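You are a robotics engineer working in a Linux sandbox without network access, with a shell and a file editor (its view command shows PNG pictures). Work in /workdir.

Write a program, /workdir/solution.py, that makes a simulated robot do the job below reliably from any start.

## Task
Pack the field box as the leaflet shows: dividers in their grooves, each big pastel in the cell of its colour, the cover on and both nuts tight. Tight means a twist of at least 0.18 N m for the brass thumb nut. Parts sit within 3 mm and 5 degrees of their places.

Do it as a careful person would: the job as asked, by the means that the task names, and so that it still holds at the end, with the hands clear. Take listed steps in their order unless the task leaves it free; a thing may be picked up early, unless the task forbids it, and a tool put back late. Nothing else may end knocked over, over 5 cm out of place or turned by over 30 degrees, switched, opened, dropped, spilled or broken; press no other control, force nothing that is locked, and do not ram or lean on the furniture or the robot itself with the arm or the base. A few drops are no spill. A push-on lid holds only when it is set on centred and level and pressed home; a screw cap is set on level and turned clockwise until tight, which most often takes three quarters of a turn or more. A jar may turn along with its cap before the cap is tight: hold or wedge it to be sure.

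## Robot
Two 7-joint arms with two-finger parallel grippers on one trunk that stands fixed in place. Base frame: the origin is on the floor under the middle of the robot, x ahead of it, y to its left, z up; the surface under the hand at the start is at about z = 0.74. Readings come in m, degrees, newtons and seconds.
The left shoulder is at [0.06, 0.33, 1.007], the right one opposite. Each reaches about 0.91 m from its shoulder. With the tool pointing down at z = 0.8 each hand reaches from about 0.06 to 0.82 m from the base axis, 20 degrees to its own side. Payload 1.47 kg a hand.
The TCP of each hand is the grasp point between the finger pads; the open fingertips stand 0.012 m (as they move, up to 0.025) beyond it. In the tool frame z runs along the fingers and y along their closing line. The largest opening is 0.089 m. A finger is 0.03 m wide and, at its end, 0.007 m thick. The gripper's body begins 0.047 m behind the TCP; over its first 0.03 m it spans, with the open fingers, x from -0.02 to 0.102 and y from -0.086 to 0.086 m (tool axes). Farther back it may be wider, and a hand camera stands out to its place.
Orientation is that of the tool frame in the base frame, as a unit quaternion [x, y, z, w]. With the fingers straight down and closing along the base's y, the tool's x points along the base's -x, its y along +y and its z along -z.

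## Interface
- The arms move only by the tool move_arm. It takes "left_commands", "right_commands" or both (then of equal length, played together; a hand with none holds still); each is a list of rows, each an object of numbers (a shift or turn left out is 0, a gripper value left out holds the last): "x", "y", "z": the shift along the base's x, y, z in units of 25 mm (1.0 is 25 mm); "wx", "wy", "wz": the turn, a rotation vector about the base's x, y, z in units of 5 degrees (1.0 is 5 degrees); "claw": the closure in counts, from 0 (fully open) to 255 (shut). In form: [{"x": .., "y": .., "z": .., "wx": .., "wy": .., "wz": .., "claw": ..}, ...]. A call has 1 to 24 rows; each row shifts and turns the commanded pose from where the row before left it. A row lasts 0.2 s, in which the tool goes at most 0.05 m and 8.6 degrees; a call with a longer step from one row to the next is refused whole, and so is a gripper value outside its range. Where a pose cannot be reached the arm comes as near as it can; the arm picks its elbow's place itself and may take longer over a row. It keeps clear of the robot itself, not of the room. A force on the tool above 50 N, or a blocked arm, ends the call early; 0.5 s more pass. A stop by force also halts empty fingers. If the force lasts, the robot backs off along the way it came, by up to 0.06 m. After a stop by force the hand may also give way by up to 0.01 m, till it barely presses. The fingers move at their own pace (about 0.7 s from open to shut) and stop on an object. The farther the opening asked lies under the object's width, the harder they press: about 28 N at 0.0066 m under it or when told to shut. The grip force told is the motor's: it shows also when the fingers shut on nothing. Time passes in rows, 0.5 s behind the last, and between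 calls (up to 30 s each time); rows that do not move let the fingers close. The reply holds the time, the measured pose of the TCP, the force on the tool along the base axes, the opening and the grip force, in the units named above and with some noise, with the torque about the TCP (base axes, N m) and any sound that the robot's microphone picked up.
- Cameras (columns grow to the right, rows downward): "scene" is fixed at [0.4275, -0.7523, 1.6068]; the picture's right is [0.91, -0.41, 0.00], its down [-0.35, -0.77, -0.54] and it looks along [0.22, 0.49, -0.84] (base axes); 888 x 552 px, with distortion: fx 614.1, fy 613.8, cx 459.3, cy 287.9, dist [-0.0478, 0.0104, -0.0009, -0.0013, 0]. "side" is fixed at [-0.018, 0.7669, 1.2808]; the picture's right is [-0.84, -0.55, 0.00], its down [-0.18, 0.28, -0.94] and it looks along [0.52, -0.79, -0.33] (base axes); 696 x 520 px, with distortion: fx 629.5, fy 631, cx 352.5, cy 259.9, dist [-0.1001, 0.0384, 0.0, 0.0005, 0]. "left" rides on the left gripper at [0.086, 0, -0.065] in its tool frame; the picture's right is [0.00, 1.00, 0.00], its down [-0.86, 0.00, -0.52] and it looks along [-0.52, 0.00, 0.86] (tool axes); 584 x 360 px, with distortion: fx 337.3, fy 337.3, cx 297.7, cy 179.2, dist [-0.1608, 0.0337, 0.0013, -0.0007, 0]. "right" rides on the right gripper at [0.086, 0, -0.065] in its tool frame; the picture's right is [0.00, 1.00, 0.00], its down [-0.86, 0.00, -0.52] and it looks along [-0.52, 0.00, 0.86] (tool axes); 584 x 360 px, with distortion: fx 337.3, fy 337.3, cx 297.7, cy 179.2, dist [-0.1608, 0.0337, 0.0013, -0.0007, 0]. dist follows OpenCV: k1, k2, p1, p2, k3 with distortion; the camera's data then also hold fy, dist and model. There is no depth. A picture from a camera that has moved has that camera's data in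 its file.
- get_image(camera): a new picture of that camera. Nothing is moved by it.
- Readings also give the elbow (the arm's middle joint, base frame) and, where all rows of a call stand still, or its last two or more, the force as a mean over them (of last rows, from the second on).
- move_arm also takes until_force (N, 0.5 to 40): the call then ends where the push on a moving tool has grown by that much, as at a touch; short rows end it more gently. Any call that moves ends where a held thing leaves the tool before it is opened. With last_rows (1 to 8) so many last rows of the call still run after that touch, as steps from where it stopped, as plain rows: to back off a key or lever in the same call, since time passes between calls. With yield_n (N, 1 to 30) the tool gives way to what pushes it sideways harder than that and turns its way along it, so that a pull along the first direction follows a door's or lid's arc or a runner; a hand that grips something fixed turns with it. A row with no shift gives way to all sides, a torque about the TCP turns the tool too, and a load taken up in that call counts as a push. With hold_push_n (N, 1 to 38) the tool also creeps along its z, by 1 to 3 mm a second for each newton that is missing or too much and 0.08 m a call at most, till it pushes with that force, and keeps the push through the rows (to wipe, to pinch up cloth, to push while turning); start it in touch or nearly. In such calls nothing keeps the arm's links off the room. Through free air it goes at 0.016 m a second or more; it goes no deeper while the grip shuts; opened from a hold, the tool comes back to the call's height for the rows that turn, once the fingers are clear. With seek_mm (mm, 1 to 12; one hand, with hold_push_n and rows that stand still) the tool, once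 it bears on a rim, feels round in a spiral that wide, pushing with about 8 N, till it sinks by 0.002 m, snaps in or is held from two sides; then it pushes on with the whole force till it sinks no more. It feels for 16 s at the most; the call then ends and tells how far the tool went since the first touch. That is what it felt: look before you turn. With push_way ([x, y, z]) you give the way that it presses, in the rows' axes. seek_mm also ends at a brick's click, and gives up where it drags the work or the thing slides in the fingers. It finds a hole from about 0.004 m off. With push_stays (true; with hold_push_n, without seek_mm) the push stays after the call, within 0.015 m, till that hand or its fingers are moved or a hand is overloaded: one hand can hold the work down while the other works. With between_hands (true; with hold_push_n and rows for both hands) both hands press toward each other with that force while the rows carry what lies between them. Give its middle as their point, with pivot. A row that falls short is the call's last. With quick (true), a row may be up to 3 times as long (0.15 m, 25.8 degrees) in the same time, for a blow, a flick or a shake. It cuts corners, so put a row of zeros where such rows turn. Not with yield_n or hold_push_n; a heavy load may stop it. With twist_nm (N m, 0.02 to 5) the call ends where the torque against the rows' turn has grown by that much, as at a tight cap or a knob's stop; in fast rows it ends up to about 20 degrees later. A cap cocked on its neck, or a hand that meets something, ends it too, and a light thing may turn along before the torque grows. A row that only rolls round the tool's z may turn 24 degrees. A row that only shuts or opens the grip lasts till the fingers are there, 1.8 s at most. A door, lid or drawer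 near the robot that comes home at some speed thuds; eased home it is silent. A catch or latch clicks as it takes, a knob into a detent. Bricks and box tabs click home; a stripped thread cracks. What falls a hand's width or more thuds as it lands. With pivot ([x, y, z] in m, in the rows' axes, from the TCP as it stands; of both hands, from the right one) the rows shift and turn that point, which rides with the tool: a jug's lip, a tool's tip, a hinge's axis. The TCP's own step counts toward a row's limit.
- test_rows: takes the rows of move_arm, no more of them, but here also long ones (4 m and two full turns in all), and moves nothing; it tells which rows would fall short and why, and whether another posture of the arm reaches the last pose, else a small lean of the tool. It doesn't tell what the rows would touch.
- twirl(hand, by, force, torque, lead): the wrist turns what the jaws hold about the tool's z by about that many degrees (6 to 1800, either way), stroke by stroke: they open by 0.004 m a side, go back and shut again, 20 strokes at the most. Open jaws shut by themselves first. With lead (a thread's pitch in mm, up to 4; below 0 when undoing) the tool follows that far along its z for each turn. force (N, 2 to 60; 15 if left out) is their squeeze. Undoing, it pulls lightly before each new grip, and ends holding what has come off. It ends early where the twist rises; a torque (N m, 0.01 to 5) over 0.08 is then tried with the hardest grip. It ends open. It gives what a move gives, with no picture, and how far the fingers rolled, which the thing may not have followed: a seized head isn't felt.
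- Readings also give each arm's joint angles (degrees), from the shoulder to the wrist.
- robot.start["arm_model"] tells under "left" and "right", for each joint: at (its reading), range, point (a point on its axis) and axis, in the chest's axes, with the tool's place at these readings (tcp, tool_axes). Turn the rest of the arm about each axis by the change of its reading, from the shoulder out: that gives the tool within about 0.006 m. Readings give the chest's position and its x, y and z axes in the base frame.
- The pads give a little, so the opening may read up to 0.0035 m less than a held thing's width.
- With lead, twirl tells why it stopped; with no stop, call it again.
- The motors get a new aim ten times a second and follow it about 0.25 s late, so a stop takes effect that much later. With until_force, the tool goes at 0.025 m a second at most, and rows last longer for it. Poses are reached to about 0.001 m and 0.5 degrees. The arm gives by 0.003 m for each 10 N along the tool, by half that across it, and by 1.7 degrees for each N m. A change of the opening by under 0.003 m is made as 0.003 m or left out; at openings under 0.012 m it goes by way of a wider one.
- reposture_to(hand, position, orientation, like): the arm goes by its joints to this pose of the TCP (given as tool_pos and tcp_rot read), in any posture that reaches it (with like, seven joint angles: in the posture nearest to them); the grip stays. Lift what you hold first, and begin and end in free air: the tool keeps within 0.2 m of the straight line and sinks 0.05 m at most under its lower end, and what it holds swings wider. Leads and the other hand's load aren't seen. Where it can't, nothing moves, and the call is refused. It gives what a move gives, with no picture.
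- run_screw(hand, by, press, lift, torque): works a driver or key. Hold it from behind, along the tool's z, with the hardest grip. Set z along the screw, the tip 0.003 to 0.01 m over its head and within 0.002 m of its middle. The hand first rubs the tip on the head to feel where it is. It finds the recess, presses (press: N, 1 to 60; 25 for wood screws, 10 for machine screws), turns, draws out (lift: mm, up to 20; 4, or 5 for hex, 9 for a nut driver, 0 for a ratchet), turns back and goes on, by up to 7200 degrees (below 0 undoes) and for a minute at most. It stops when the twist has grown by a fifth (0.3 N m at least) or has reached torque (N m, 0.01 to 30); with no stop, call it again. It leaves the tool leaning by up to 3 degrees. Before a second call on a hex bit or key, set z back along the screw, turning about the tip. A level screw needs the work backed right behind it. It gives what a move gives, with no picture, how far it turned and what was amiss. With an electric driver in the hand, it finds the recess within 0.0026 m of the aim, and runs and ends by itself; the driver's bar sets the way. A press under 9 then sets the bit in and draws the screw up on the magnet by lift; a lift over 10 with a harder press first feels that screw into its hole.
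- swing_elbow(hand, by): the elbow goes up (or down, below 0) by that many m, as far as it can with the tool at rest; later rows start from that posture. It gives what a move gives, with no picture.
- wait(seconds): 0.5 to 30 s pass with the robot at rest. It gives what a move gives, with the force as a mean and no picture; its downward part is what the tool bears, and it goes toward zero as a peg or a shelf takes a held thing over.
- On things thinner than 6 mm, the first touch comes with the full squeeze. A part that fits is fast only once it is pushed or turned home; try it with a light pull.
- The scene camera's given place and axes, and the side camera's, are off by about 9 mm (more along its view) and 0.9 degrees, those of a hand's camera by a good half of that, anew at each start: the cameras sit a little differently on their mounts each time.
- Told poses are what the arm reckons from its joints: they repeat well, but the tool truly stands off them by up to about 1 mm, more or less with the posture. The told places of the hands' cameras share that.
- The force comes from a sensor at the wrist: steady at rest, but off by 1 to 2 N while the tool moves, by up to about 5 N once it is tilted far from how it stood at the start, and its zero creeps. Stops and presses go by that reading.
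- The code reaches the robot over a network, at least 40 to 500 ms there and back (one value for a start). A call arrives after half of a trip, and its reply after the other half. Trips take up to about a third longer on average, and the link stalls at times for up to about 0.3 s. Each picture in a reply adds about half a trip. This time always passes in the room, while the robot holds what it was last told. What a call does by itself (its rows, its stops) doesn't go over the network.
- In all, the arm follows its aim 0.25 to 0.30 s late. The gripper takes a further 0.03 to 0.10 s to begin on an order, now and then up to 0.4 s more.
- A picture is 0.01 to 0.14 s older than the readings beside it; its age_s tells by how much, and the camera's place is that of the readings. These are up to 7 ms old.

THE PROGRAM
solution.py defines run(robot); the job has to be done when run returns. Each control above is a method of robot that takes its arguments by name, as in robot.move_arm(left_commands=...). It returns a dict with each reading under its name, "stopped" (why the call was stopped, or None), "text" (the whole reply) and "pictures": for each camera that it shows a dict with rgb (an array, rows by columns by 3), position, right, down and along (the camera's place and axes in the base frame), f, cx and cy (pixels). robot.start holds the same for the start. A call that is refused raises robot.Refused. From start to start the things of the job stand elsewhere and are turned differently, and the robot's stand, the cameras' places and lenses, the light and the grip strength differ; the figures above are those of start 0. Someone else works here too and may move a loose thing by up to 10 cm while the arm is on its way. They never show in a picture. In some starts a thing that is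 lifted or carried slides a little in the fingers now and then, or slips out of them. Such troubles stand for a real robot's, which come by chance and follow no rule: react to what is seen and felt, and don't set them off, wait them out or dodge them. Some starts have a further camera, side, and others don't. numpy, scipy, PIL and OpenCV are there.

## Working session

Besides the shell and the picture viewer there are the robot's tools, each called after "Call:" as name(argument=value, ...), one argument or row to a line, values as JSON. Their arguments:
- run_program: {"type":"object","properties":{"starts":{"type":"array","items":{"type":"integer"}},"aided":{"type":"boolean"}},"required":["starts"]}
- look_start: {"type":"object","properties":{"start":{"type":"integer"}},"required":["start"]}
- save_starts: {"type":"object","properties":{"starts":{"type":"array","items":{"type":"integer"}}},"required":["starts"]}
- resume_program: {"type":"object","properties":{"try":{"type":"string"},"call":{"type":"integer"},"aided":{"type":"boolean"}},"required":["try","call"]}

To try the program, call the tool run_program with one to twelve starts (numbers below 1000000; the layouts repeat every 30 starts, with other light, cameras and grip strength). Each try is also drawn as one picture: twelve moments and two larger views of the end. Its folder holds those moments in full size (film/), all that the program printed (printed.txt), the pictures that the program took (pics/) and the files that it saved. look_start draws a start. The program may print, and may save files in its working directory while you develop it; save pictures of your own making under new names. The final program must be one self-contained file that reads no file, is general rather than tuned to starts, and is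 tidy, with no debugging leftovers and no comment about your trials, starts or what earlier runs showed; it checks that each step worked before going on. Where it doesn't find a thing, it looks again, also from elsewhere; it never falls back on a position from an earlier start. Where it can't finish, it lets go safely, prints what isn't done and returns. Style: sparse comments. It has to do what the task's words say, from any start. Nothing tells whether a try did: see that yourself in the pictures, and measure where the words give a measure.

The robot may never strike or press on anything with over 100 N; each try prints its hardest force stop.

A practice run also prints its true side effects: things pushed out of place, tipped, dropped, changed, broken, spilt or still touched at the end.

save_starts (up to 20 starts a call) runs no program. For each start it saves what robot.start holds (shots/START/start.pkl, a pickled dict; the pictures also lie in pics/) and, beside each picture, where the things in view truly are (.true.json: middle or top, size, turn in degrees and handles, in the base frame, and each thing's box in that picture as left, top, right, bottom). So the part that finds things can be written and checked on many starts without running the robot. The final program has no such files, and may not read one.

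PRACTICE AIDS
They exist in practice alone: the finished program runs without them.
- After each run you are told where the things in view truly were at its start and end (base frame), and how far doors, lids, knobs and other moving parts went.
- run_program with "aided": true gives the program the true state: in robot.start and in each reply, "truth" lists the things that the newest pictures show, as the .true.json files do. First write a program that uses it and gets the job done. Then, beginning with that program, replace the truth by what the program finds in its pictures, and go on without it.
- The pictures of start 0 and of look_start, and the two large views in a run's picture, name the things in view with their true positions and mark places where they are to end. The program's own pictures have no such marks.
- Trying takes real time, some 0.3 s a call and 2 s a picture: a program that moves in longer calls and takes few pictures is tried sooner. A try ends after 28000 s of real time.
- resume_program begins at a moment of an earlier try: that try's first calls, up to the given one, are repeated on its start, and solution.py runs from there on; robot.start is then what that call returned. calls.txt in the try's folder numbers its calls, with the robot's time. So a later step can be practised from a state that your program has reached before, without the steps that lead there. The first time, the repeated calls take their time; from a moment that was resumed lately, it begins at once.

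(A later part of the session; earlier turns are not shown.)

```bash
cd /workdir && wc -l src/*.py && cat src/g_job.py
```

```text
   85 src/a_geo.py
  145 src/b_arm.py
  139 src/c_shapes.py
  245 src/d_view.py
   61 src/e_site.py
  276 src/f_parts.py
  642 src/g_job.py
 1593 total


# ---------------------------------------------------------------- the job

PARKED = np.array([0.35, 0.4, 1.0])
HANDOVER = frame((0.57, -0.05, 0.94), spin(Z, -90))


def spiral(count):
    """Offsets to try one after another, about a millimetre apart and the smallest first."""
    steps = np.arange(count)
    return MM * np.sqrt(steps)[:, None] * np.c_[np.cos(2.4 * steps), np.sin(2.4 * steps), 0 * steps]


class Job:
    def __init__(self, robot):
        self.robot, self.arm, self.helper = robot, Arm(robot, "right"), Arm(robot, "left")
        self.mount, self.light, self.box, self.box_lost = MOUNT, (128.0, 1.0), None, False
        self.load = self.held = None
        self.long = [Divider("long divider", frame(turn=spin(Z, 90)), (-74.5, 0), 88.8, (-44, 0, 44), 0, 60)]
        self.shorts = [Divider("short divider", frame(y * MM * Y), (30, -90.5), 72.6, (0,), -25, 50) for y in (44, 0, -44)]
        self.pastels = [Pastel(colour, None) for colour in PAINTS]
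        self.cover = Cover("cover", frame(6 * MM * Z))
        self.nuts = [Nut("nut", frame((0, y * MM, 13.5 * MM))) for y in (-100, 100)]
        self.dividers = self.long + self.shorts
        self.parts = [self.cover, *self.pastels, *self.dividers, *self.nuts]

    # ---- moving and looking

    @property
    def safe_height(self):
        if self.box is None:
            return 0.95
        tops = [apply(T, grid_on(bounds, (2, 2, 2)))[:, 2].max() for T, bounds in self.solids(self.load and self.load[0])]
        return max(self.box[2, 3] + 66 * MM, max(tops) + 34 * MM)

    def go(self, T, width=None):
        """Travels to a pose over the top of everything."""
        height = self.safe_height
        if self.arm.T[2, 3] < height - 3 * MM:
            self.arm.rise(height - self.arm.T[2, 3], 15 * MM)
        over = shifted(T, max(height - T[2, 3], 0) * Z)
        self.arm.move(over, width)
        if over[2, 3] > T[2, 3] + MM:
            self.arm.move(T, step=15 * MM)

    def unfold(self):
        """Brings the right arm into its elbow-up posture, high over the table."""
        self.arm.rise(max(0.95 - self.arm.T[2, 3], 0), 30 * MM)
        self.arm.posture(frame((0.58, -0.25, 0.98), attitude(0)), (9, 12, 0, 100, 0, 65, 9))

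    def view(self):
        picture = self.robot.get_image(camera="right")["pictures"]["right"]
        return View(picture, self.arm.width, self.mount, self.light)

    def look(self, point, distance, yaw, lean, aside=0.0):
        T = outlook(np.asarray(point, float), distance, yaw, lean, aside)
        self.go(shifted(T, max(self.safe_height - T[2, 3], 0) * Z), OPEN)
        return self.view()

    def overview(self, x, ys):
        return [self.look((x, y, 0.74), 0.42, 0, 31) for y in ys]

    def stereo(self, T, lean=12):
        """Two views of a pose, one from each side of its x axis."""
        side = azimuth(T[:3, 3])
        yaw = side + wrapped(heading(T[:3, 1] if abs(T[2, 0]) > 0.9 else np.cross(Z, T[:3, 0])) - 90 - side, 180)
        return [self.look(T[:3, 3], 0.185, yaw, lean, aside) for aside in (-0.07, 0.07)]

    # ---- the box

    def find_box(self, views, centre, radius):
        found = []
        for view in views:
            level = view.image.mean(2)
            dark = np.clip(2.2 - 2.4 * level / np.percentile(level, 65), 0, 1).astype(np.float32)
            found += scan([view], [dark], centre, radius, (0.16, 0.22), np.arange(-45, 46, 3), border=12 * MM)
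        T, score = best(found)
        if score < 0.3:
            raise Trouble("the box is not in sight")
        guesses = [T @ frame((x * MM, y * MM, 0)) for x in (-10, 0, 10) for y in (-24, -12, 0, 12, 24)]
        return best(fit(views, BOX, guess, spread((10, 10, 4), (0.01, 0.01, 4)), (12, 8, 5, 3)) for guess in guesses)[0]

    def settle_in(self, x, ys):
        """Finds the box, calibrates the hand camera on it and reads the colours of its cells."""
        wide = self.overview(x, ys)
        self.mount = mount_from_fingers(wide)
        for view in wide:
            view.mount = self.mount
        self.box = self.find_box(wide, np.array([x, np.mean(ys), 0.784]), 0.4)
        close = [self.look(self.box[:3, 3], 0.23, 0, 28)]
        self.box = self.find_box(close, self.box[:3, 3], 0.06)
        close += [self.look(self.box[:3, 3], 0.2, yaw, lean) for yaw, lean in ((80, 15), (135, 10), (0, 5), (-90, 15), (-125, 15))]
        self.mount, self.box, agreement = calibrate(wide + close, self.box)
        if agreement < 0.78:
            raise Trouble("the box does not look as it should")

        def colours(views, bounds):
            points = apply(self.box, grid_on(bounds, (30, 30, 2)))
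            return np.concatenate([view.colours(points) for view in views])

        white = np.median(colours(wide, block((-210, -95), (-370, 370), (-33, -33))), 0)
        table = np.median(tint_of(colours(wide, block((-300, -225), (-370, 370), (-44, -44))) / white), 0)
        self.light = white, np.clip(TABLE_TINT / np.linalg.norm(table), 0.7, 1.5)
        smudges = []
        for cell in CELLS:
            tints = self.light[1] * tint_of(colours(close[:1], slab(14, 7, (-25, -25)) + cell) / white)
            smudges.append(tints.mean(0))
        misfit = np.linalg.norm(np.array([PAINTS[p.colour] for p in self.pastels])[:, None] - 1.3 * np.array(smudges), axis=2)
        for pastel, cell in zip(self.pastels, linear_sum_assignment(misfit ** 2)[1]):
            pastel.target = frame(CELLS[cell] + (FLOOR + pastel.rise) * Z)
        self.pastels.sort(key=lambda pastel: tuple(-pastel.target[:2, 3]))
        for view in wide:
            view.light = self.light
        self.sight_all(wide)

    def refit_box(self, views, covers=()):
        box, agreement = fit(views, BOX, self.box, spread((3, 3, 0.5), (0.001, 0.001, 1)), (7, 4, 2.5, 2.5), covers=covers)
        self.box_lost = agreement < 0.4
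        if self.box_lost:
            raise Trouble("the box is not where it was")
        self.box = box

    def refind_box(self):
        views = [self.look(self.box[:3, 3], 0.3, 0, 25, aside) for aside in (-0.08, 0.08)]
        self.box = self.find_box(views, self.box[:3, 3], 0.13)
        self.refit_box(self.stereo(self.box))

    def ground(self, points):
        return np.array([self.box[2, 3] + (FLOOR if within(self.box, BATTENS, point) else
                                           BOARD if within(self.box, PACKING_BOARD, point) else TABLE) for point in points])

    def solids(self, skip=None):
        solids = [(self.box, bounds) for bounds in (PACKING_BOARD, BATTENS, CRADLES, *WALLS, *STUDS)]
        solids += [(part.home, part.stand) for part in self.dividers if part.home is not None]
        return solids + [solid for part in self.parts if part is not skip for solid in part.solids()]

    def covers(self, skip):
        """What can hide a part."""
        return ([(self.box, WALLS)] + [(part.pose, part.bulk) for part in self.dividers if part.done and part is not skip]
                + [(part.home, part.battens) for part in self.dividers if part.home is not None and isinstance(skip, Divider)])

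    # ---- finding the parts

    def taken(self, part, place):
        """Whether what shows at this place is something else."""
        local = apply(inverse(self.box), place)
        if local[0] > PACKING_BOARD[1, 0] + 30 * MM:
            return True
        solids = [(other.pose, other.bulk[-1]) for other in self.parts if other is not part and other.pose is not None]
        if part.strayed is not None:
            return any((np.abs(apply(inverse(T), place) - bounds.mean(0)) < np.ptp(bounds, axis=0) / 2 + 2 * MM).all() for T, bounds in solids)
        solids += [(other.home, other.stand) for other in self.dividers if other is not part and other.home is not None]
        return within(self.box, BATTENS, place, -5 * MM) or any(within(*solid, place, 4 * MM) for solid in solids)

    def sunken(self, part, T):
        points = apply(T, part.shape.points[::5])
        return any(z < (BOARD if within(self.box, BOARD_TOP, point) else TABLE) - 5 * MM
                   for point, z in zip(points, points[:, 2] - self.box[2, 3]))

    def unexplained(self, part, view):
        """The mask of a divider's wood with the table and the known wooden things dimmed."""
        known = [solid for other in [self.cover, *self.dividers] if other is not part for solid in other.solids()]
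        known += [(other.home, other.stand) for other in self.dividers if other.home is not None]
        new = view.covered([(self.box, BOARD_TOP)]) * (1 - view.covered(known))
        return part.masks([view])[0] * (0.3 + 0.7 * new)

    def candidates(self, part, views, centre, radius):
        """Rough poses where something like the part shows, the likeliest first."""
        masks, sweeps = part.masks(views), []
        if part.strayed is None:
            sweeps = [([view], [mask], BOARD) for view, mask in zip(views, masks)]
        elif isinstance(part, Divider):
            masks = [self.unexplained(part, view) for view in views]
        found = []
        for seen, images, height in sweeps or [(views, masks, height * MM) for height in range(-52, 34, 11)]:
            found += scan(seen, images, np.r_[centre[:2], self.box[2, 3] + height + part.rise], radius, part.size, part.yaws, 8)
        return [(T, score) for T, score in ranked(found) if not self.taken(part, T[:3, 3])]

    def sight(self, part, views, centre, radius):
        """Seeks the part near a place and measures its pose; tells whether it is there."""
        strayed = part.strayed is not None
        measure = functools.partial(part.tumbled, covers=self.covers(part)) if strayed else part.measure
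        results, tried, least = [], [], 0.15 if strayed else 0.3
        for T, score in self.candidates(part, views, centre, radius):
            if score < least or len(tried) == 4 + 4 * strayed:
                break
            if strayed and any(apart(T, other) < 15 * MM for other in tried):
                continue
            tried.append(T)
            T, agreement = measure(views, T, self.ground)
            if agreement > part.least and not self.taken(part, apply(T, part.bulk[-1].mean(0))) and not self.sunken(part, T):
                results.append((T, score * agreement ** 4))
                least = max(least, 0.8 * score * agreement)
        if not results:
            return False
        part.pose = best(results)[0]
        if isinstance(part, Divider) and not strayed:
            part.home = part.pose
        return True

    def sight_all(self, views):
        for part in self.parts:
            if part.pose is None and part.strayed is None:
                self.sight(part, views, apply(self.box, (-0.1, 0, 0)), 0.5)

    def search(self, part, attempt):
        """Seeks a part round where it was lost, or all over the table."""
        x, y = self.box[:2, 3]
        if part.strayed is not None and attempt % 2 == 0:
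            centre = np.r_[part.strayed[:2], self.box[2, 3] + BOARD]
            views = [self.look(centre, 0.27, yaw + 20 * attempt, 15, aside) for yaw, aside in ((0, -0.08), (0, 0.08), (-70, 0))]
            return self.sight(part, views, centre, 0.17)
        near, ys = ((0.1, (-0.3, 0, 0.27)), (0.2, (0.2, -0.1, -0.4)), (0.04, (-0.4, -0.15, 0.15)))[attempt % 3]
        views = self.overview(x - near, y + np.array(ys))
        self.sight_all(views)
        if part.pose is None:
            part.strayed = self.box[:3, 3] if part.strayed is None else part.strayed
            self.sight(part, views, apply(self.box, (-0.1, 0, 0)), 0.5)

    def locate(self, part):
        """Measures the part from close by, seeking it from afar when it is not where it was."""
        attempts = itertools.count()
        for _ in range(7):
            if part.pose is None:
                self.search(part, next(attempts))
            if part.pose is None:
                continue
            before = part.pose
            views = self.stereo(before)
            if not self.sight(part, views, before[:3, 3], 0.03) and not self.sight(part, views, before[:3, 3], 0.13):
                part.pose = None
            elif apart(before, part.pose) < 20 * MM:
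                for other in self.pastels + self.nuts:
                    if other is not part and not other.done and other.pose is not None and apart(other.pose, part.pose) < 85 * MM:
                        self.sight(other, views, other.pose[:3, 3], 0.03)
                return
        raise Trouble("it is not in sight")

    def check(self, part, views, leniency=1.0):
        """Measures whether the part sits at its place."""
        target = self.box @ part.target
        T, agreement = part.at(views, target, covers=self.covers(part))
        part.pose, part.strayed = T if agreement > 0.45 else None, target[:3, 3]
        off = np.abs(untwist(inverse(target) @ T)) / part.slack
        part.done = agreement > 0.45 and max(np.hypot(*off[:2]), *off[2:]) < leniency

    def into_box(self, T):
        """Two views from straight over a row of cells."""
        views = self.stereo(shifted(T, -22 * MM * X), 24)
        self.refit_box(views)
        return views

    def review(self):
        """Looks over all that is in the box once more."""
        for x in (36 * MM, -36 * MM):
            views = self.into_box(self.box @ frame(x * X))
            for part in [pastel for pastel in self.pastels if pastel.target[0, 3] * x > 0] + self.dividers * (x > 0):
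                self.check(part, views, 1.2)

    def near_place(self, part):
        return part.pose is not None and apart(part.pose, self.box @ part.target) < 12 * MM

    # ---- taking a part

    def goal(self, part, tool):
        """The pose of the part at its place that suits a hand holding it like this."""
        poses = [turned(self.box @ part.target, flip) for flip in part.flips]
        poses = [T for T in poses if reachable(T @ tool) and reachable(shifted(T @ tool, 25 * MM * Z))]
        return min(poses, key=lambda T: abs(swivel(T @ tool) + 20), default=None)

    def choose(self, part):
        """The best grasp that has room; one that can't go to the part's place serves to lay it out."""
        near = [(T, bounds) for T, bounds in self.solids(part) if within(T, bounds, part.pose[:3, 3], 0.2)]
        relief, options = Relief(self.box, near), []
        for pose, way in part.grasps():
            T = pose @ way.tool
            if T[2, 2] < -0.4:
                options.append((way.cost + abs(swivel(T)) / 300, T, way))
        fallback = None
        for cost, T, way in sorted(options, key=lambda option: option[0]):
            if fallback and cost > fallback[0] + 4:
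                break
            if not reachable(T) or not reachable(T @ frame(-50 * MM * Z)) or relief.room(T, way.opening, way.width) < 0.8 * MM - way.further / 2:
                continue
< truncated lines 295-337 >
...eturn None

    def straddle(self, part, pose):
        """Sinks the fingers on both sides of a pastel in a cell; one that lies against a wall is drawn to the middle."""
        arm = self.arm
        way = max(part.pinches, key=lambda way: reachable(pose @ way.tool) + 2 * (self.goal(part, way.tool) is not None))
        T = pose @ way.tool
        self.go(shifted(T, 15 * MM * Z), 18 * MM)
        arm.steer(shifted(T, 15 * MM * Z), [tip(way.width) * Z], 0.4 * MM)
        arm.lower(T[2, 3] + 8 * MM, 2.5, 2 * MM)
        for squeeze in (17, 15, 13, 12, 12):
            arm.grip(way.opening)
            arm.lower(T[2, 3] - 2 * MM, 2.5)
            if arm.T[2, 3] < T[2, 3] + 1.5 * MM:
                break
            arm.grip(squeeze * MM)
        return way, T

    def nudge(self, part, pose):
        """Pinches a pastel in its own cell and shifts it to the middle, a bit beyond since it tends to roll back."""
        arm, target = self.arm, self.box @ part.target
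        x, y, _, _, _, yaw = untwist(inverse(target) @ min((turned(part.pose, flip) for flip in part.flips), key=lambda T: -T[0, 0]))
        way, _ = self.straddle(part, pose)
        arm.grip(17.5 * MM)
        beyond = np.clip(y / 2, -MM, MM) * (abs(y) < 3.5 * MM)
        T = target @ twist((-x, -beyond, MM, 0, 0, -np.clip(yaw, -0.05, 0.05))) @ inverse(target) @ arm.T
        arm.move(T, step=MM)
        arm.steer(T, [tip(way.width) * Z], 0.4 * MM)
        arm.grip(24 * MM)
        arm.rise(28 * MM, 7 * MM)
        self.check(part, self.into_box(target))

    def stand_up(self, part):
        """Rights a divider: the left hand takes its end, rolls it upright and hands it back."""
        arm, helper, way = self.arm, self.helper, part.holds[2]
        if self.grasp_point()[0] < -20 * MM:
            self.held = turned(self.held, 180)
        offered = min((rolled(HANDOVER, roll) for roll in (0, 90, 180, 270)), key=lambda T: (T @ inverse(self.held))[2, 2])
        by_end = max((turned(part.by_end.tool, flip) for flip in (0, 180)), key=lambda tool: (offered @ tool)[:3, 0] @ (X - Z))
        end = offered @ by_end
        helper.posture(end @ frame(-70 * MM * Z), (-68, 95, 81, 122, -3, 35, -6 - 90 * end[2, 0]))
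        helper.grip(part.by_end.opening)
        self.go(offered @ inverse(self.held))
        if helper.feel(end, 5, 5 * MM):
            raise Trouble("the left hand met it")
        helper.seize(part.by_end.width)
        self.release(40 * MM, 60 * MM)
        helper.move(HANDOVER @ by_end)
        T = helper.T @ inverse(by_end) @ way.tool
        arm.move(T @ frame(-50 * MM * Z), way.opening)
        self.reach_for(T, way)
        self.seize(part, way, T)
        self.park_helper()

    def park_helper(self):
        helper = self.helper
        helper.grip(30 * MM)
        helper.move(helper.T @ frame(-70 * MM * Z), step=15 * MM)
        helper.posture(frame(PARKED, attitude(0)), (-14, -10, 0, 110, 0, 70, -14))

    def check_hold(self, part):
        """Measures how the part lies in the fingers now."""
        view = self.view()
        T, agreement = part.in_hand(view, view.tool @ self.held)
        if agreement < 0.25:
            raise Trouble("it does not lie in the fingers as it should")
        self.held = inverse(view.tool) @ T
        return view, [(T, part.bulk)]

    def release(self, opening, back=28 * MM):
        part, _ = self.load
        part.pose, self.load = self.arm.T @ self.held, None
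        self.arm.grip(opening)
        self.arm.move(self.arm.T @ frame(-back * Z), step=7 * MM)

    def lay_out(self):
        """Sets the held part down on a free spot of the board, as level as the hand allows."""
        part, way = self.load
        relief = Relief(self.box, self.solids(part))
        spots = apply(self.box, grid_on(block((-188, -98), (-330, 330), (-33, -33)), (10, 45, 2))[::2])
        spots = spots[relief.heights(spots, 38 * MM) < spots[:, 2] + MM]
        spots = sorted(spots, key=lambda spot: np.linalg.norm(spot - self.arm.T[:3, 3]))
        level = Rotation.from_matrix(part.levelling(self.arm.T @ self.held)).as_rotvec(degrees=True)
        for share, spot, yaw in itertools.product(np.linspace(1, 0, 11), spots[::2], (90, -90, 60, -60, 0, 120, -120)):
            turn = spin(level, share) @ self.arm.T[:3, :3]
            turn = spin(Z, yaw + 90 - heading(turn[:, 1])) @ turn
            if turn[2, 0] < -0.52 or turn[2, 2] > -0.5:
                continue
            T = frame(spot - turn @ self.held[:3, 3], turn)
            points = apply(T @ self.held, part.shape.points)
            T[2, 3] += spot[2] - points[:, 2].min()
            if relief.heights(points, 20 * MM).max() > spot[2] + MM or not reachable(T) or not reachable(shifted(T, 70 * MM * Z)):
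                continue
            room = relief.room(T, way.opening, way.width)
            if room > -6 * MM:
                T = shifted(T, max(-room, 0) * Z)
                self.go(shifted(T, 12 * MM * Z))
                self.arm.feel(shifted(T, -4 * MM * Z))
                part.strayed = spot
                return self.release(way.opening)
        raise Trouble("there is no free spot to set it down")

    def put_back(self):
        """Returns the held part to where it came from."""
        part, way = self.load
        pose = part.home if isinstance(part, Divider) and way.final and part.home is not None else part.pose
        T = min((turned(pose, flip) @ inverse(self.held) for flip in (0, 180)), key=lambda T: abs(swivel(T)))
        self.go(shifted(T, 25 * MM * Z))
        self.arm.feel(shifted(T, -2 * MM * Z))
        part.strayed = None if pose is getattr(part, "home", None) else pose[:3, 3]
        self.release(way.opening)

    # ---- putting the parts in place

    def hover(self, part, way, height):
        """Brings the part over its place and looks at both."""
        self.go(shifted(self.goal(part, way.tool) @ inverse(self.held), height * Z))
        view, covers = self.check_hold(part)
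        if isinstance(part, (Divider, Pastel)):
            self.refit_box([view], covers)
        return view, covers

    def sink(self, part, way, entry, slack, offsets):
        """Lowers the part to its place. Where it rubs, the aim gives way; where it meets a rim, the next offset is tried."""
        arm, offsets = self.arm, list(offsets)
        goal, free = self.goal(part, way.tool) @ inverse(self.held), arm.weigh()
        for _ in range(len(offsets) + 12):
            aim = shifted(goal, goal[:3, :3] @ offsets[0] * (1, 1, 0))
            T = shifted(aim, (entry + 2 * MM) * Z)
            arm.move(T, step=3 * MM)
            arm.steer(T, apply(self.held, part.guides), 0.3 * MM)
            if not arm.lower(T[2, 3] - 5 * MM, 2, 0.9 * MM) and arm.weigh()[2] < free[2] + 0.8:
                arm.lower(goal[2, 3] - 5 * MM, 3)
                height = arm.T[2, 3] - goal[2, 3]
                if height < slack:
                    return True
                if height < entry - 3 * MM:
                    goal, entry, offsets = aim, height, list(spiral(8) * 0.3)
            push = (arm.weigh() - free) * (1, 1, 0)
            if np.linalg.norm(push) > 0.8:
                goal = shifted(goal, 0.5 * MM * unit(push))
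            else:
                del offsets[0]
            arm.rise(4 * MM, 2 * MM)
            if not offsets:
                break
        return False

    def square(self, part, way):
        """Presses the divider down on a wall of the box, which levels it and tells how deep it is held."""
        T = self.goal(part, way.tool) @ inverse(self.held)
        T = frame(apply(self.box, np.r_[part.rest, 0]) * (1, 1, 0) + (T[2, 3] + 25 * MM) * Z, T[:3, :3])
        self.go(shifted(T, 14 * MM * Z))
        if not self.arm.lower(T[2, 3] - 18 * MM, 12, 2 * MM) or self.arm.T[2, 3] < T[2, 3] - 5 * MM:
            raise Trouble("it does not lie in the fingers as it should")
        pose = self.arm.T @ self.held
        self.held = inverse(self.arm.T) @ frame(np.r_[pose[:2, 3], self.box[2, 3] + 25 * MM], part.levelling(pose) @ pose[:3, :3])

    def put_divider(self, part, way):
        offsets = spiral(17) * (0.5, 0.25, 0)
        for further in np.split(offsets[1:], 4):
            self.square(part, way)
            self.hover(part, way, 33 * MM)
            if not 18 * MM < self.grasp_point()[0] < 50 * MM:
                raise Trouble("it has slid in the fingers")
            if self.sink(part, way, 25 * MM, 2 * MM, [offsets[0], *further]):
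                self.release(14 * MM)
                views = self.stereo(self.box @ part.target)
                self.refit_box(views)
                return self.check(part, views)
        raise Trouble("it does not go in")

    def put_pastel(self, part, way):
        """The fingers don't reach the cell's floor, so it falls the last bit."""
        arm = self.arm
        self.hover(part, way, 38 * MM)
        T = self.goal(part, way.tool) @ inverse(self.held)
        ribs = np.concatenate([grid_on(bounds, (2, 2, 2)) for bounds in hand_blocks(way.width)[1::3]])
        T[2, 3] += self.box[2, 3] - MM - apply(T, ribs)[:, 2].min()
        arm.move(shifted(T, 22 * MM * Z), step=4 * MM)
        arm.steer(shifted(T, 22 * MM * Z), [self.held[:3, 3]], 0.5 * MM)
        if arm.feel(T, 3, 1.5 * MM) and apart(arm.T, T) > 5 * MM:
            raise Trouble("it does not go into its cell")
        self.release(25.5 * MM)
        self.check(part, self.into_box(self.box @ part.target))

    def put_cover(self, part, way):
        self.hover(part, way, 28 * MM)
        if not self.sink(part, way, 19 * MM, 6 * MM, spiral(16) * 0.5):
            raise Trouble("it does not go on")
        self.release(OPEN)
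        self.check(part, self.stereo(self.box @ part.target))

    def put_nut(self, part, way):
        view, covers = self.hover(part, way, 36 * MM)
        stud, _ = fit([view], STUD, self.box @ part.target, spread((1, 1, 0.01), 0.001), (8, 5, 3, 2.5), covers=covers)
        part.target = inverse(self.box) @ stud
        if not self.sink(part, way, 13 * MM, 11 * MM, spiral(12) * 0.4):
            raise Trouble("it does not go on its stud")
        self.release(way.opening, 0)
        self.tighten(part, 6 * MM)

    def tighten(self, part, height):
        """Turns a nut down from that height until it is tight, setting the hand straight every second turn."""
        arm, way = self.arm, part.turning
        T = self.goal(part, way.tool) @ way.tool
        for turns in range(0, 12, 2):
            arm.move(shifted(T, max(height - turns * MM, MM) * Z), way.opening, 3 * MM)
            stopped = arm.call("twirl", hand="right", by=720, torque=0.25, lead=1.0)
            if stopped:
                break
        arm.grip(way.opening)
        arm.rise(28 * MM, 7 * MM)
        self.check(part, self.stereo(self.box @ part.target))
        part.done = part.done and "torque" in (stopped or "")

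    def retighten(self, part):
        """Backs off a nut that sits on its stud, which frees one that is cocked, and turns it down again."""
        way = part.turning
        height = np.clip(part.pose[2, 3] - (self.box @ part.target)[2, 3], MM, 8 * MM)
        T = shifted(self.goal(part, way.tool) @ way.tool, height * Z)
        self.go(T @ frame(-25 * MM * Z), way.opening)
        self.reach_for(T, way)
        self.arm.call("twirl", hand="right", by=-450, lead=-1.0)
        self.tighten(part, min(height + MM, 6 * MM))

    # ---- the course of the work

    def advance(self, part, put):
        """One go at bringing a part to its place, or to where it can be taken better."""
        if self.arm.contorted():
            self.unfold()
        if self.box_lost:
            self.refind_box()
        if not self.near_place(part):
            self.locate(part)
        if isinstance(part, Nut) and self.near_place(part):
            return self.retighten(part)
        cell = self.cell_of(part)
        if cell is None:
            self.take(part)
        elif self.near_place(part):
            return self.nudge(part, cell)
        else:
            self.seize(part, *self.straddle(part, cell))
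        self.arm.rise(14 * MM, 4 * MM)
        if isinstance(part, Divider) and not self.load[1].final:
            self.stand_up(part)
        return put(*self.load) if self.load[1].final else self.lay_out()

    def recover(self, part):
        """Sets down what the hands still hold and gets them clear."""
        arm, helper = self.arm, self.helper
        for set_down in (self.lay_out, self.put_back)[isinstance(part, Cover) or isinstance(part, Divider) and bool(self.load) and self.load[1].final:]:
            if arm.holding:
                with contextlib.suppress(Trouble):
                    set_down()
        if self.load:
            part.pose, part.strayed, self.load = None, (arm.T @ self.held)[:3, 3], None
        elif helper.T[2, 2] > -0.5 or self.near_place(part):
            part.pose, part.strayed = None, part.pose[:3, 3]
        if arm.holding:
            arm.grip(arm.width + 8 * MM)
        arm.rise(max(self.safe_height - arm.T[2, 3], 0))
        if helper.T[2, 2] > -0.5:
            self.park_helper()

    def pack(self, parts, put):
        """Works on each of the parts until it is seen at its place; tells whether all are."""
        for _, part, _ in itertools.product(range(2), parts, range(6)):
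            if not part.done:
                try:
                    self.advance(part, put)
                except Trouble as trouble:
                    print(f"{part.name}: {trouble}")
                    with contextlib.suppress(Trouble):
                        self.recover(part)
        return all(part.done for part in parts)

    def prepare(self):
        for x, ys in ((0.63, (-0.55, -0.25, 0.05)), (0.68, (0.0, -0.2, -0.45)), (0.57, (-0.5, -0.2, 0.1))):
            try:
                self.helper.move(frame(PARKED, self.helper.T[:3, :3]))
                self.unfold()
                return self.settle_in(x, ys)
            except Trouble as trouble:
                print(f"box: {trouble}")
                self.box = None
        raise Trouble("the box was not found")

    def fill(self):
        stages = (self.long, self.put_divider), (self.shorts, self.put_divider), (self.pastels, self.put_pastel)
        for _ in range(4):
            if not all(self.pack(*stage) for stage in stages):
                return False
            with contextlib.suppress(Trouble):
                self.review()
                if all(part.done for parts, _ in stages for part in parts):
                    return True
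        return False

    def work(self):
        self.prepare()
        if self.fill() and self.pack([self.cover], self.put_cover):
            self.pack(self.nuts, self.put_nut)


def run(robot):
    job = Job(robot)
    try:
        job.work()
    except Trouble as trouble:
        print(trouble)
    undone = [part.name for part in job.parts if not part.done]
    print("Not done: " + ", ".join(undone) if undone else "The field box is packed.")
```

```bash
cd /workdir && cat tmp/x_tidy.py && cat tmp/build.sh && ls tmp src runs | head -150
```

```text
def work(s):
    s.prepare(); arm = s.arm
    for k, part in enumerate(s.pastels * 2):
        if time.time() - T0 > OPTS['limit']: break
        target = s.box @ part.target; out = []
        def tr(tag, look=True):
            if look: s.view()
            t = [t for t in s.robot.truth if t['name'].endswith(part.name)]
            if not t: return out.append(tag + ' unseen')
            t = t[0]; d = (t['centre'] - target[:3, 3]) * 1e3 + (0, .7, 0)
            out.append('%s w%.1f z%.1f hy%.1f (%.1f %.1f y%.0f t%.0f)' % (tag, arm.width * 1e3, arm.T[2, 3] * 1e3, (arm.T[1, 3] - target[1, 3]) * 1e3, d[0], d[1], wrapped(t['yaw'], 180), t['tilt'])); return d
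        s.check(part, s.into_box(target)); tr('start', False)
        if part.done:
            way, T = s.straddle(part, s.cell_of(part)); arm.grip(0); z = arm.T[2, 3]
            h = (8, 5)[k % 2]
            arm.move(shifted(arm.T, (RNG.uniform(-.002, .002), 0, h * MM)), step=2 * MM); tr('up%d' % h); arm.grip(25.5 * MM); arm.weigh(); tr('drop')
            arm.rise(.02); s.check(part, s.into_box(target))
        for n in range(3):
            _g = Arm.grip
            def grip(a, w):
                if abs(w - .024) < 1e-6: tr('moved')
                _g(a, w)
                if abs(w - .0175) < 1e-6: tr('pinched')
            Arm.grip = grip
            try: s.nudge(part, s.cell_of(part))
            finally: Arm.grip = _g
            tr('END %s' % part.done, False)
            if part.done: break
        LOG('TIDY', part.name, '\n      T '.join(out))
Job.work = work
#!/bin/bash
# build.sh [dev options] | final
cd /workdir; cat src/[a-z]_*.py > tmp/core.py
if [ "$1" == final ]; then cp tmp/core.py solution.py; else (cat tmp/core.py; echo; echo "OPTS = dict($1)"; cat tmp/dev.py) > solution.py; fi
runs:
003_start0
004_start0
005_start0
006_start0
007_start0
008_start0
009_start0
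010_start12
010_start14
010_start16
010_start17
010_start2
010_start22
010_start23
010_start25
010_start28
010_start3
010_start6
010_start9
011_start0
011_start1
011_start10
011_start19
011_start23
011_start5
012_start1
012_start19
012_start2
012_start5
013_start5
014_start1
015_start1
016_start1
017_start1
018_start1
019_start1
019_start7
020_start3
020_start4
021_start11
021_start12
021_start13
021_start14
021_start15
021_start16
021_start17
021_start18
021_start4
021_start6
021_start8
021_start9
022_start2
022_start6
022_start7
022_start8
023_start0
023_start10
023_start19
023_start5
024_start5

src:
a_geo.py
b_arm.py
c_shapes.py
d_view.py
e_site.py
f_parts.py
g_job.py

tmp:
a.png
b.png
ba.py
base0.py
base1.py
build.sh
cal.pkl
collect.py
core.py
dev.py
ds.py
e1.py
e2.py
e3.py
e4.py
e5.py
e6.py
e7.py
ed.py
fits.pkl
geo.py
he0.pkl
ik.py
m0.png
m1.png
m2.py
meas.py
mont.py
rec.py
show.py
src_v1
src_v2
t1.py
t10.py
t11.py
t12.py
t13.py
t14.py
t2.py
t20.py
t21.py
t22.py
t3.py
t4.py
t5.py
t6.py
t7.py
t8.py
t9.py
truth.py
u1.py
u2.py
u3.py
u4.py
u5.py
u6.py
u7.py
u8.py
u9.py
v1.png
v1.py
v2.py
v3.py
v4.py
v5.py
v6.py
v7.py
v8.py
x_drop.py
x_pinch.py
x_tidy.py
```

```bash
cd /workdir && sed -n 272,320p src/g_job.py; cat tmp/dev.py
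```

```text
    def choose(self, part):
        """The best grasp that has room; one that can't go to the part's place serves to lay it out."""
        near = [(T, bounds) for T, bounds in self.solids(part) if within(T, bounds, part.pose[:3, 3], 0.2)]
        relief, options = Relief(self.box, near), []
        for pose, way in part.grasps():
            T = pose @ way.tool
            if T[2, 2] < -0.4:
                options.append((way.cost + abs(swivel(T)) / 300, T, way))
        fallback = None
        for cost, T, way in sorted(options, key=lambda option: option[0]):
            if fallback and cost > fallback[0] + 4:
                break
            if not reachable(T) or not reachable(T @ frame(-50 * MM * Z)) or relief.room(T, way.opening, way.width) < 0.8 * MM - way.further / 2:
                continue
            if way.final and self.goal(part, way.tool) is not None:
                return T, way
            fallback = fallback or (cost, T, way._replace(final=False))
        if not fallback:
            raise Trouble("the fingers have no room round it")
        return fallback[1:]

    def reach_for(self, T, way):
        """Feels the last stretch to a grasp."""
        arm = self.arm
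        arm.feel(T @ frame(-8 * MM * Z), 6, 5 * MM)
        if arm.feel(T @ frame(way.further * Z), 3, 1.5 * MM):
            if apart(arm.T, T) > 3.5 * MM:
                raise Trouble("the fingers met something")
            arm.rise(MM)

    def seize(self, part, way, T):
        arm = self.arm
        arm.seize(way.width)
        self.load, self.held = (part, way), part.gripped(inverse(arm.T) @ T @ inverse(way.tool), way)

    def grasp_point(self):
        """Where the fingertips are in the frame of the held part."""
        return apply(inverse(self.held), tip(self.arm.width) * Z)

    def take(self, part):
        T, way = self.choose(part)
        self.go(T @ frame(-50 * MM * Z), way.opening)
        view = self.view()
        seen, agreement = part.follow([view], part.pose, spread(3, 1), (10, 6, 4, 2.5), covers=self.covers(part))
        ray = unit((part.pose - view.camera)[:3, 3])
        if agreement < 0.35 or np.linalg.norm(np.cross((seen - part.pose)[:3, 3], ray)) > 3 * MM:
            raise Trouble("it has moved")
        self.reach_for(T, way)
        self.seize(part, way, T)


import pickle, time, traceback
T0 = time.time()
_LOG = open('log.txt', 'w')
def LOG(*a):
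    print(*a, file=_LOG, flush=True)
def F(T):
    v = untwist(T); return '[%s|%s]' % (' '.join('%.1f' % x for x in v[:3] * 1e3), ' '.join('%.1f' % x for x in np.degrees(v[3:])))
def P(T):
    v = lean_and_yaw(T); return '[%s|%.1f %.1f %.1f]' % (' '.join('%.1f' % x for x in T[:3, 3] * 1e3), v[0], v[1], v[3])
def O(T):
    return 'None' if T is None else '(%s y%.1f p%.1f t%.1f)' % (' '.join('%.1f' % x for x in T[:3, 3] * 1e3), heading(T[:3, 0]), 90 - angle(T[:3, 0], Z), angle(T[:3, 2], Z))
REC = dict(views=[], events=[])
RNG = np.random.default_rng(OPTS.get('seed', 0) + int(time.time()) * (not OPTS.get('seed')))
class Proxy:
    def __init__(s, r): s.r = r; s.start = r.start; s.Refused = r.Refused; s.n = 0; s.truth = None; s.fuse = None; s.was = None
    def __getattr__(s, k):
        def f(**a):
            s.n += 1
            if k == 'move_arm' and JOB.load and JOB.arm.holding and 'right_commands' in a and 'until_force' not in a and OPTS.get('drop'):
                part = JOB.load[0]; kind = type(part).__name__
                if s.was is not JOB.load:
                    s.was = JOB.load; n = getattr(part, 'drops', 0)
                    s.fuse = RNG.integers(*OPTS.get('fuse', (3, 30))) if RNG.random() < OPTS['drop'].get(kind, 0) and n < OPTS.get('most', 1) else None
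                rows = a['right_commands']
                if s.fuse is not None:
                    if s.fuse < len(rows) or len(rows) > 3 and (JOB.near_target() if s.fuse < 99 else 0):
                        i = min(s.fuse, len(rows) - 1); rows = [dict(r) for r in rows[:i + 3]]; rows[i].update(claw(min(JOB.arm.width + .012, OPEN))); s.fuse = None
                        part.drops = getattr(part, 'drops', 0) + 1
                        s.r.move_arm(right_commands=rows); s.n += 1; a = dict(right_commands=[claw(0)]); LOG('  ** forced drop of', part.name, 'row', i, 'of', len(rows))
                    else: s.fuse -= len(rows)
            r = getattr(s.r, k)(**a)
            if r.get('truth') and k == 'get_image': s.truth = r['truth']['things'] if isinstance(r['truth'], dict) else r['truth']
            if k == 'get_image':
                p = dict(r['pictures']['right']); p['png'] = cv2.imencode('.png', p.pop('rgb'))[1]
                REC['views'].append(dict(call=s.n, pic=p, truth=s.truth, width=JOB.arm.width))
            elif k not in ('move_arm', 'wait'): LOG('      %d %s %s t=%.0f' % (s.n, k, r.get('stopped'), r.get('time_s', 0)), r[a.get('hand', 'right') + '_tool_pos'], np.int32(r[a.get('hand', 'right') + '_joint angles']), [l for l in r['text'].split('\n') if 'roll' in l or 'strok' in l])
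            elif r.get('stopped') and 'as was asked' not in r['stopped']: LOG('      %d STOP' % s.n, r['stopped'])
            for l in r.get('text', '').split('\n'):
                if 'sound' in l or 'heard' in l or 'microph' in l: LOG('      %d HEARD' % s.n, l)
            return r
        return f
Job.near_target = lambda s: np.linalg.norm((s.arm.T[:3, 3] - (s.box @ s.load[0].target)[:3, 3])[:2]) < .03 and s.arm.T[2, 3] > .845
def truth_of(part):
    tr = [t for t in JOB.robot.truth or [] if part.name in t['name'] and 'yaw' in t]
    if not tr: return ''
    T = JOB.arm.T @ JOB.held if JOB.load and JOB.load[0] is part else part.pose
    if T is None: return str([(t['centre'], t['yaw'], t['tilt']) for t in tr])
    t = min(tr, key=lambda t: np.linalg.norm(t['centre'] - T[:3, 3]))
    c = T[:3, 3] + T[:3, 2] * (-.0125 if 'div' in part.name else .0105 if 'cover' in part.name else 0)
    off = '' if JOB.load else ' OFF(%s y%.0f)' % (' '.join('%.1f' % x for x in (t['centre'] - apply(JOB.truebox(), part.target[:3, 3])) * 1e3), wrapped(t['yaw'], 90)) if within(JOB.box, BATTENS, t['centre']) else ''
    return off + ' ERR(%s y%.1f tilt%.0f)' % (' '.join('%.1f' % x for x in (c - t['centre']) * 1e3), wrapped(heading(T[:3, 0]) - t['yaw'], 90), t['tilt'])
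def wrap(cls, name, post):
    old = getattr(cls, name)
    def f(s, *a, **k):
        try: r = old(s, *a, **k)
        except Trouble as e:
            if not hasattr(e, 'said'): LOG('  !! %s: %s' % (name, e)); e.said = 1
            raise
        post(s, r, *a, **k); return r
    setattr(cls, name, f)
_fit = fit
LAST = [0]
def fit(views, shape, guess, *a, **k):
    T, q = _fit(views, shape, guess, *a, **k); LAST[0] = q
    if shape is STUD: LOG('   stud', F(inverse(guess) @ T), '%.2f' % q)
    return T, q
def _mv(s, r, T, width=None, step=0.03, **o):
    e = s.T[:3, 3] - T[:3, 3]; d = np.degrees(untwist(s.T @ inverse(T))[3:])
    if r or np.linalg.norm(e) > .0025 or np.abs(d).max() > 1.5 or s.side == 'left':
        LOG('    %d %s %s %s e %s %s F %s w %.1f %s' % (s.robot.n, s.side[0], 'feel' if o else 'move', P(s.T), np.round(e * 1e3, 1), np.round(d, 1), s.read('ft_force'), s.width * 1e3, 'TOUCH' if r else ''), np.int32(s.read('joint angles')) if not o else '')
wrap(Arm, 'move', _mv)
wrap(Arm, 'grip', lambda s, r, w: LOG('    %d %s grip %.1f -> %.1f F %s z %.1f' % (s.robot.n, s.side[0], w * 1e3, s.width * 1e3, s.read('ft_force'), s.T[2, 3] * 1e3)))
def ev(kind, part, T): REC['events'].append(dict(kind=kind, name=part.name, T=T, view=len(REC['views']) - 1, box=JOB.box))
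wrap(Job, 'settle_in', lambda s, r, *a: (LOG('box', O(s.box), 'mount', F(inverse(MOUNT) @ s.mount), s.light, [p.colour for p in s.pastels]), REC.update(mount=s.mount, light=s.light, box=s.box)))
wrap(Job, 'sight_all', lambda s, r, *a: LOG('all; missing', [p.name for p in s.parts if p.pose is None]))
_sight = Job.sight
def sight(s, p, views, centre, radius):
    t = time.process_time(); before = p.pose; r = _sight(s, p, views, centre, radius)
    if p.strayed is not None or not r:
        LOG('   sight', p.name, 'strayed' * (p.strayed is not None), len(views), 'views to', len(REC['views']) - 1, 'r', radius, O(p.pose) if r else None, truth_of(p) if r else '', 'cpu %.0f' % (time.process_time() - t))
        REC['events'].append(dict(kind='sight', name=p.name, part=s.parts.index(p), T=p.pose if r else None, view=len(REC['views']) - 1, n=len(views), centre=centre, radius=radius, box=s.box, state=state(s), before=before))
    return r
Job.sight = sight
def state(s): return [{k: getattr(p, k) for k in ('pose', 'done', 'home', 'target', 'strayed') if hasattr(p, k)} for p in s.parts]
wrap(Job, 'locate', lambda s, r, p: (LOG('  located', p.name, O(p.pose), truth_of(p)), ev('located', p, p.pose)))
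wrap(Job, 'choose', lambda s, r, p: LOG('  chose %.2f' % r[1].cost, P(r[0]), 'rel', P(r[1].tool), r[1][2:], np.int32(s.arm.reply['right_joint angles'])))
wrap(Job, 'refit_box', lambda s, r, *a: LAST[0] < .7 and LOG('   box', O(s.box), '%.2f' % LAST[0]))
Q = [0]
for c in (Part, Divider, Pastel, Cover, Nut):
    for n in ('in_hand', 'at'):
        if n in c.__dict__: wrap(c, n, lambda s, r, *a, **k: Q.__setitem__(0, r[1]))
def _st(s, r, T, points, tol): LOG('    %d steered' % s.robot.n, np.round((apply(s.T, points) - apply(T, points))[:, :2].ravel() * 1e3, 1), '%.1f' % (s.T[2, 3] * 1e3))
wrap(Arm, 'steer', _st)
_ch = Job.check_hold
def check_hold(s, p, *a):
    H = s.held
    try: return _ch(s, p, *a)
    finally: LOG('   held', F(inverse(H) @ s.held), '%.2f' % Q[0], truth_of(p)); ev('held', p, s.arm.T @ s.held)
Job.check_hold = check_hold
wrap(Job, 'check', lambda s, r, p, *a: (LOG('  in place', p.name, p.done, F(inverse(s.box @ p.target) @ p.pose) if p.pose is not None else None, '%.2f' % Q[0], truth_of(p)), ev('placed', p, p.pose)))
for n in ('take', 'lay_out', 'sink', 'recover', 'put_pastel', 'put_nut', 'put_cover', 'put_divider', 'hover', 'stand_up', 'straddle', 'nudge', 'put_back', 'review', 'retighten'): wrap(Job, n, lambda *a, **k: None)
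_advance = Job.advance
def advance(s, part, *a):
    LOG('== %s call %d t=%.0f real=%.0f' % (part.name, s.robot.n, s.arm.reply['time_s'], time.time() - T0))
    pickle.dump(dict(mount=s.mount, light=s.light, box=s.box, order=[p.name for p in s.pastels], parts=state(s)), open('state_%d.pkl' % s.robot.n, 'wb'))
    if time.time() - T0 > OPTS.get('limit', 4000): raise SystemError('limit')
    try: return _advance(s, part, *a)
    except Trouble as e:
        if not hasattr(e, 'said'): LOG('  !!', e)
        raise
Job.advance = advance
_init = Job.__init__
def init(s, r):
    global JOB
    JOB = s; _init(s, r)
    s.truebox = lambda: ([frame(np.r_[t['centre'][:2], .7845], spin(Z, wrapped(t['yaw'], 90))) for t in s.robot.truth if t['name'].endswith('field box')] + [s.box])[0]
    if OPTS.get('no_twirl'): s.tighten = lambda p, h: (s.arm.rise(.03), setattr(p, 'done', True), LOG('  nut on', truth_of(p)))
    if OPTS.get('only'):
        for p in s.parts:
            if type(p).__name__ not in OPTS['only']: p.skip = True
Job.__init__ = init
if OPTS.get('state'):
    def settle_in(s, *a):
        d = pickle.load(open('/workdir/runs/' + OPTS['state'] + '.pkl', 'rb')); s.mount, s.light, s.box = d['mount'], d['light'], d['box']
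        for p, q in zip(s.parts, d['parts']): p.__dict__.update({k: v for k, v in q.items() if k != 'target' or isinstance(p, Pastel)})
        s.pastels.sort(key=lambda p: d['order'].index(p.name)); REC.update(mount=s.mount, light=s.light, box=s.box); s.robot.n = int(OPTS['state'].split('_')[-1])
    Job.prepare = lambda s: settle_in(s)
if OPTS.get('only'):
    _pack = Job.pack
    Job.pack = lambda s, parts, put: type(parts[0]).__name__ in OPTS['only'] and _pack(s, parts, put) or all(p.done for p in parts)
_sq = Job.square
def square(s, p, w):
    H = s.held; _sq(s, p, w); LOG('   squared', F(inverse(H) @ s.held))
Job.square = square
if OPTS.get('test'): exec(open('/workdir/tmp/%s.py' % OPTS['test']).read())
_run = run
def run(robot):
    try: _run(Proxy(robot))
    except Exception: LOG(traceback.format_exc()); print(traceback.format_exc()[-300:])
    finally: LOG('END t=%.0f cpu=%.0f' % (JOB.arm.reply['time_s'], time.process_time()), [p.name for p in JOB.parts if not p.done]); pickle.dump(REC, open('rec.pkl', 'wb'))
```

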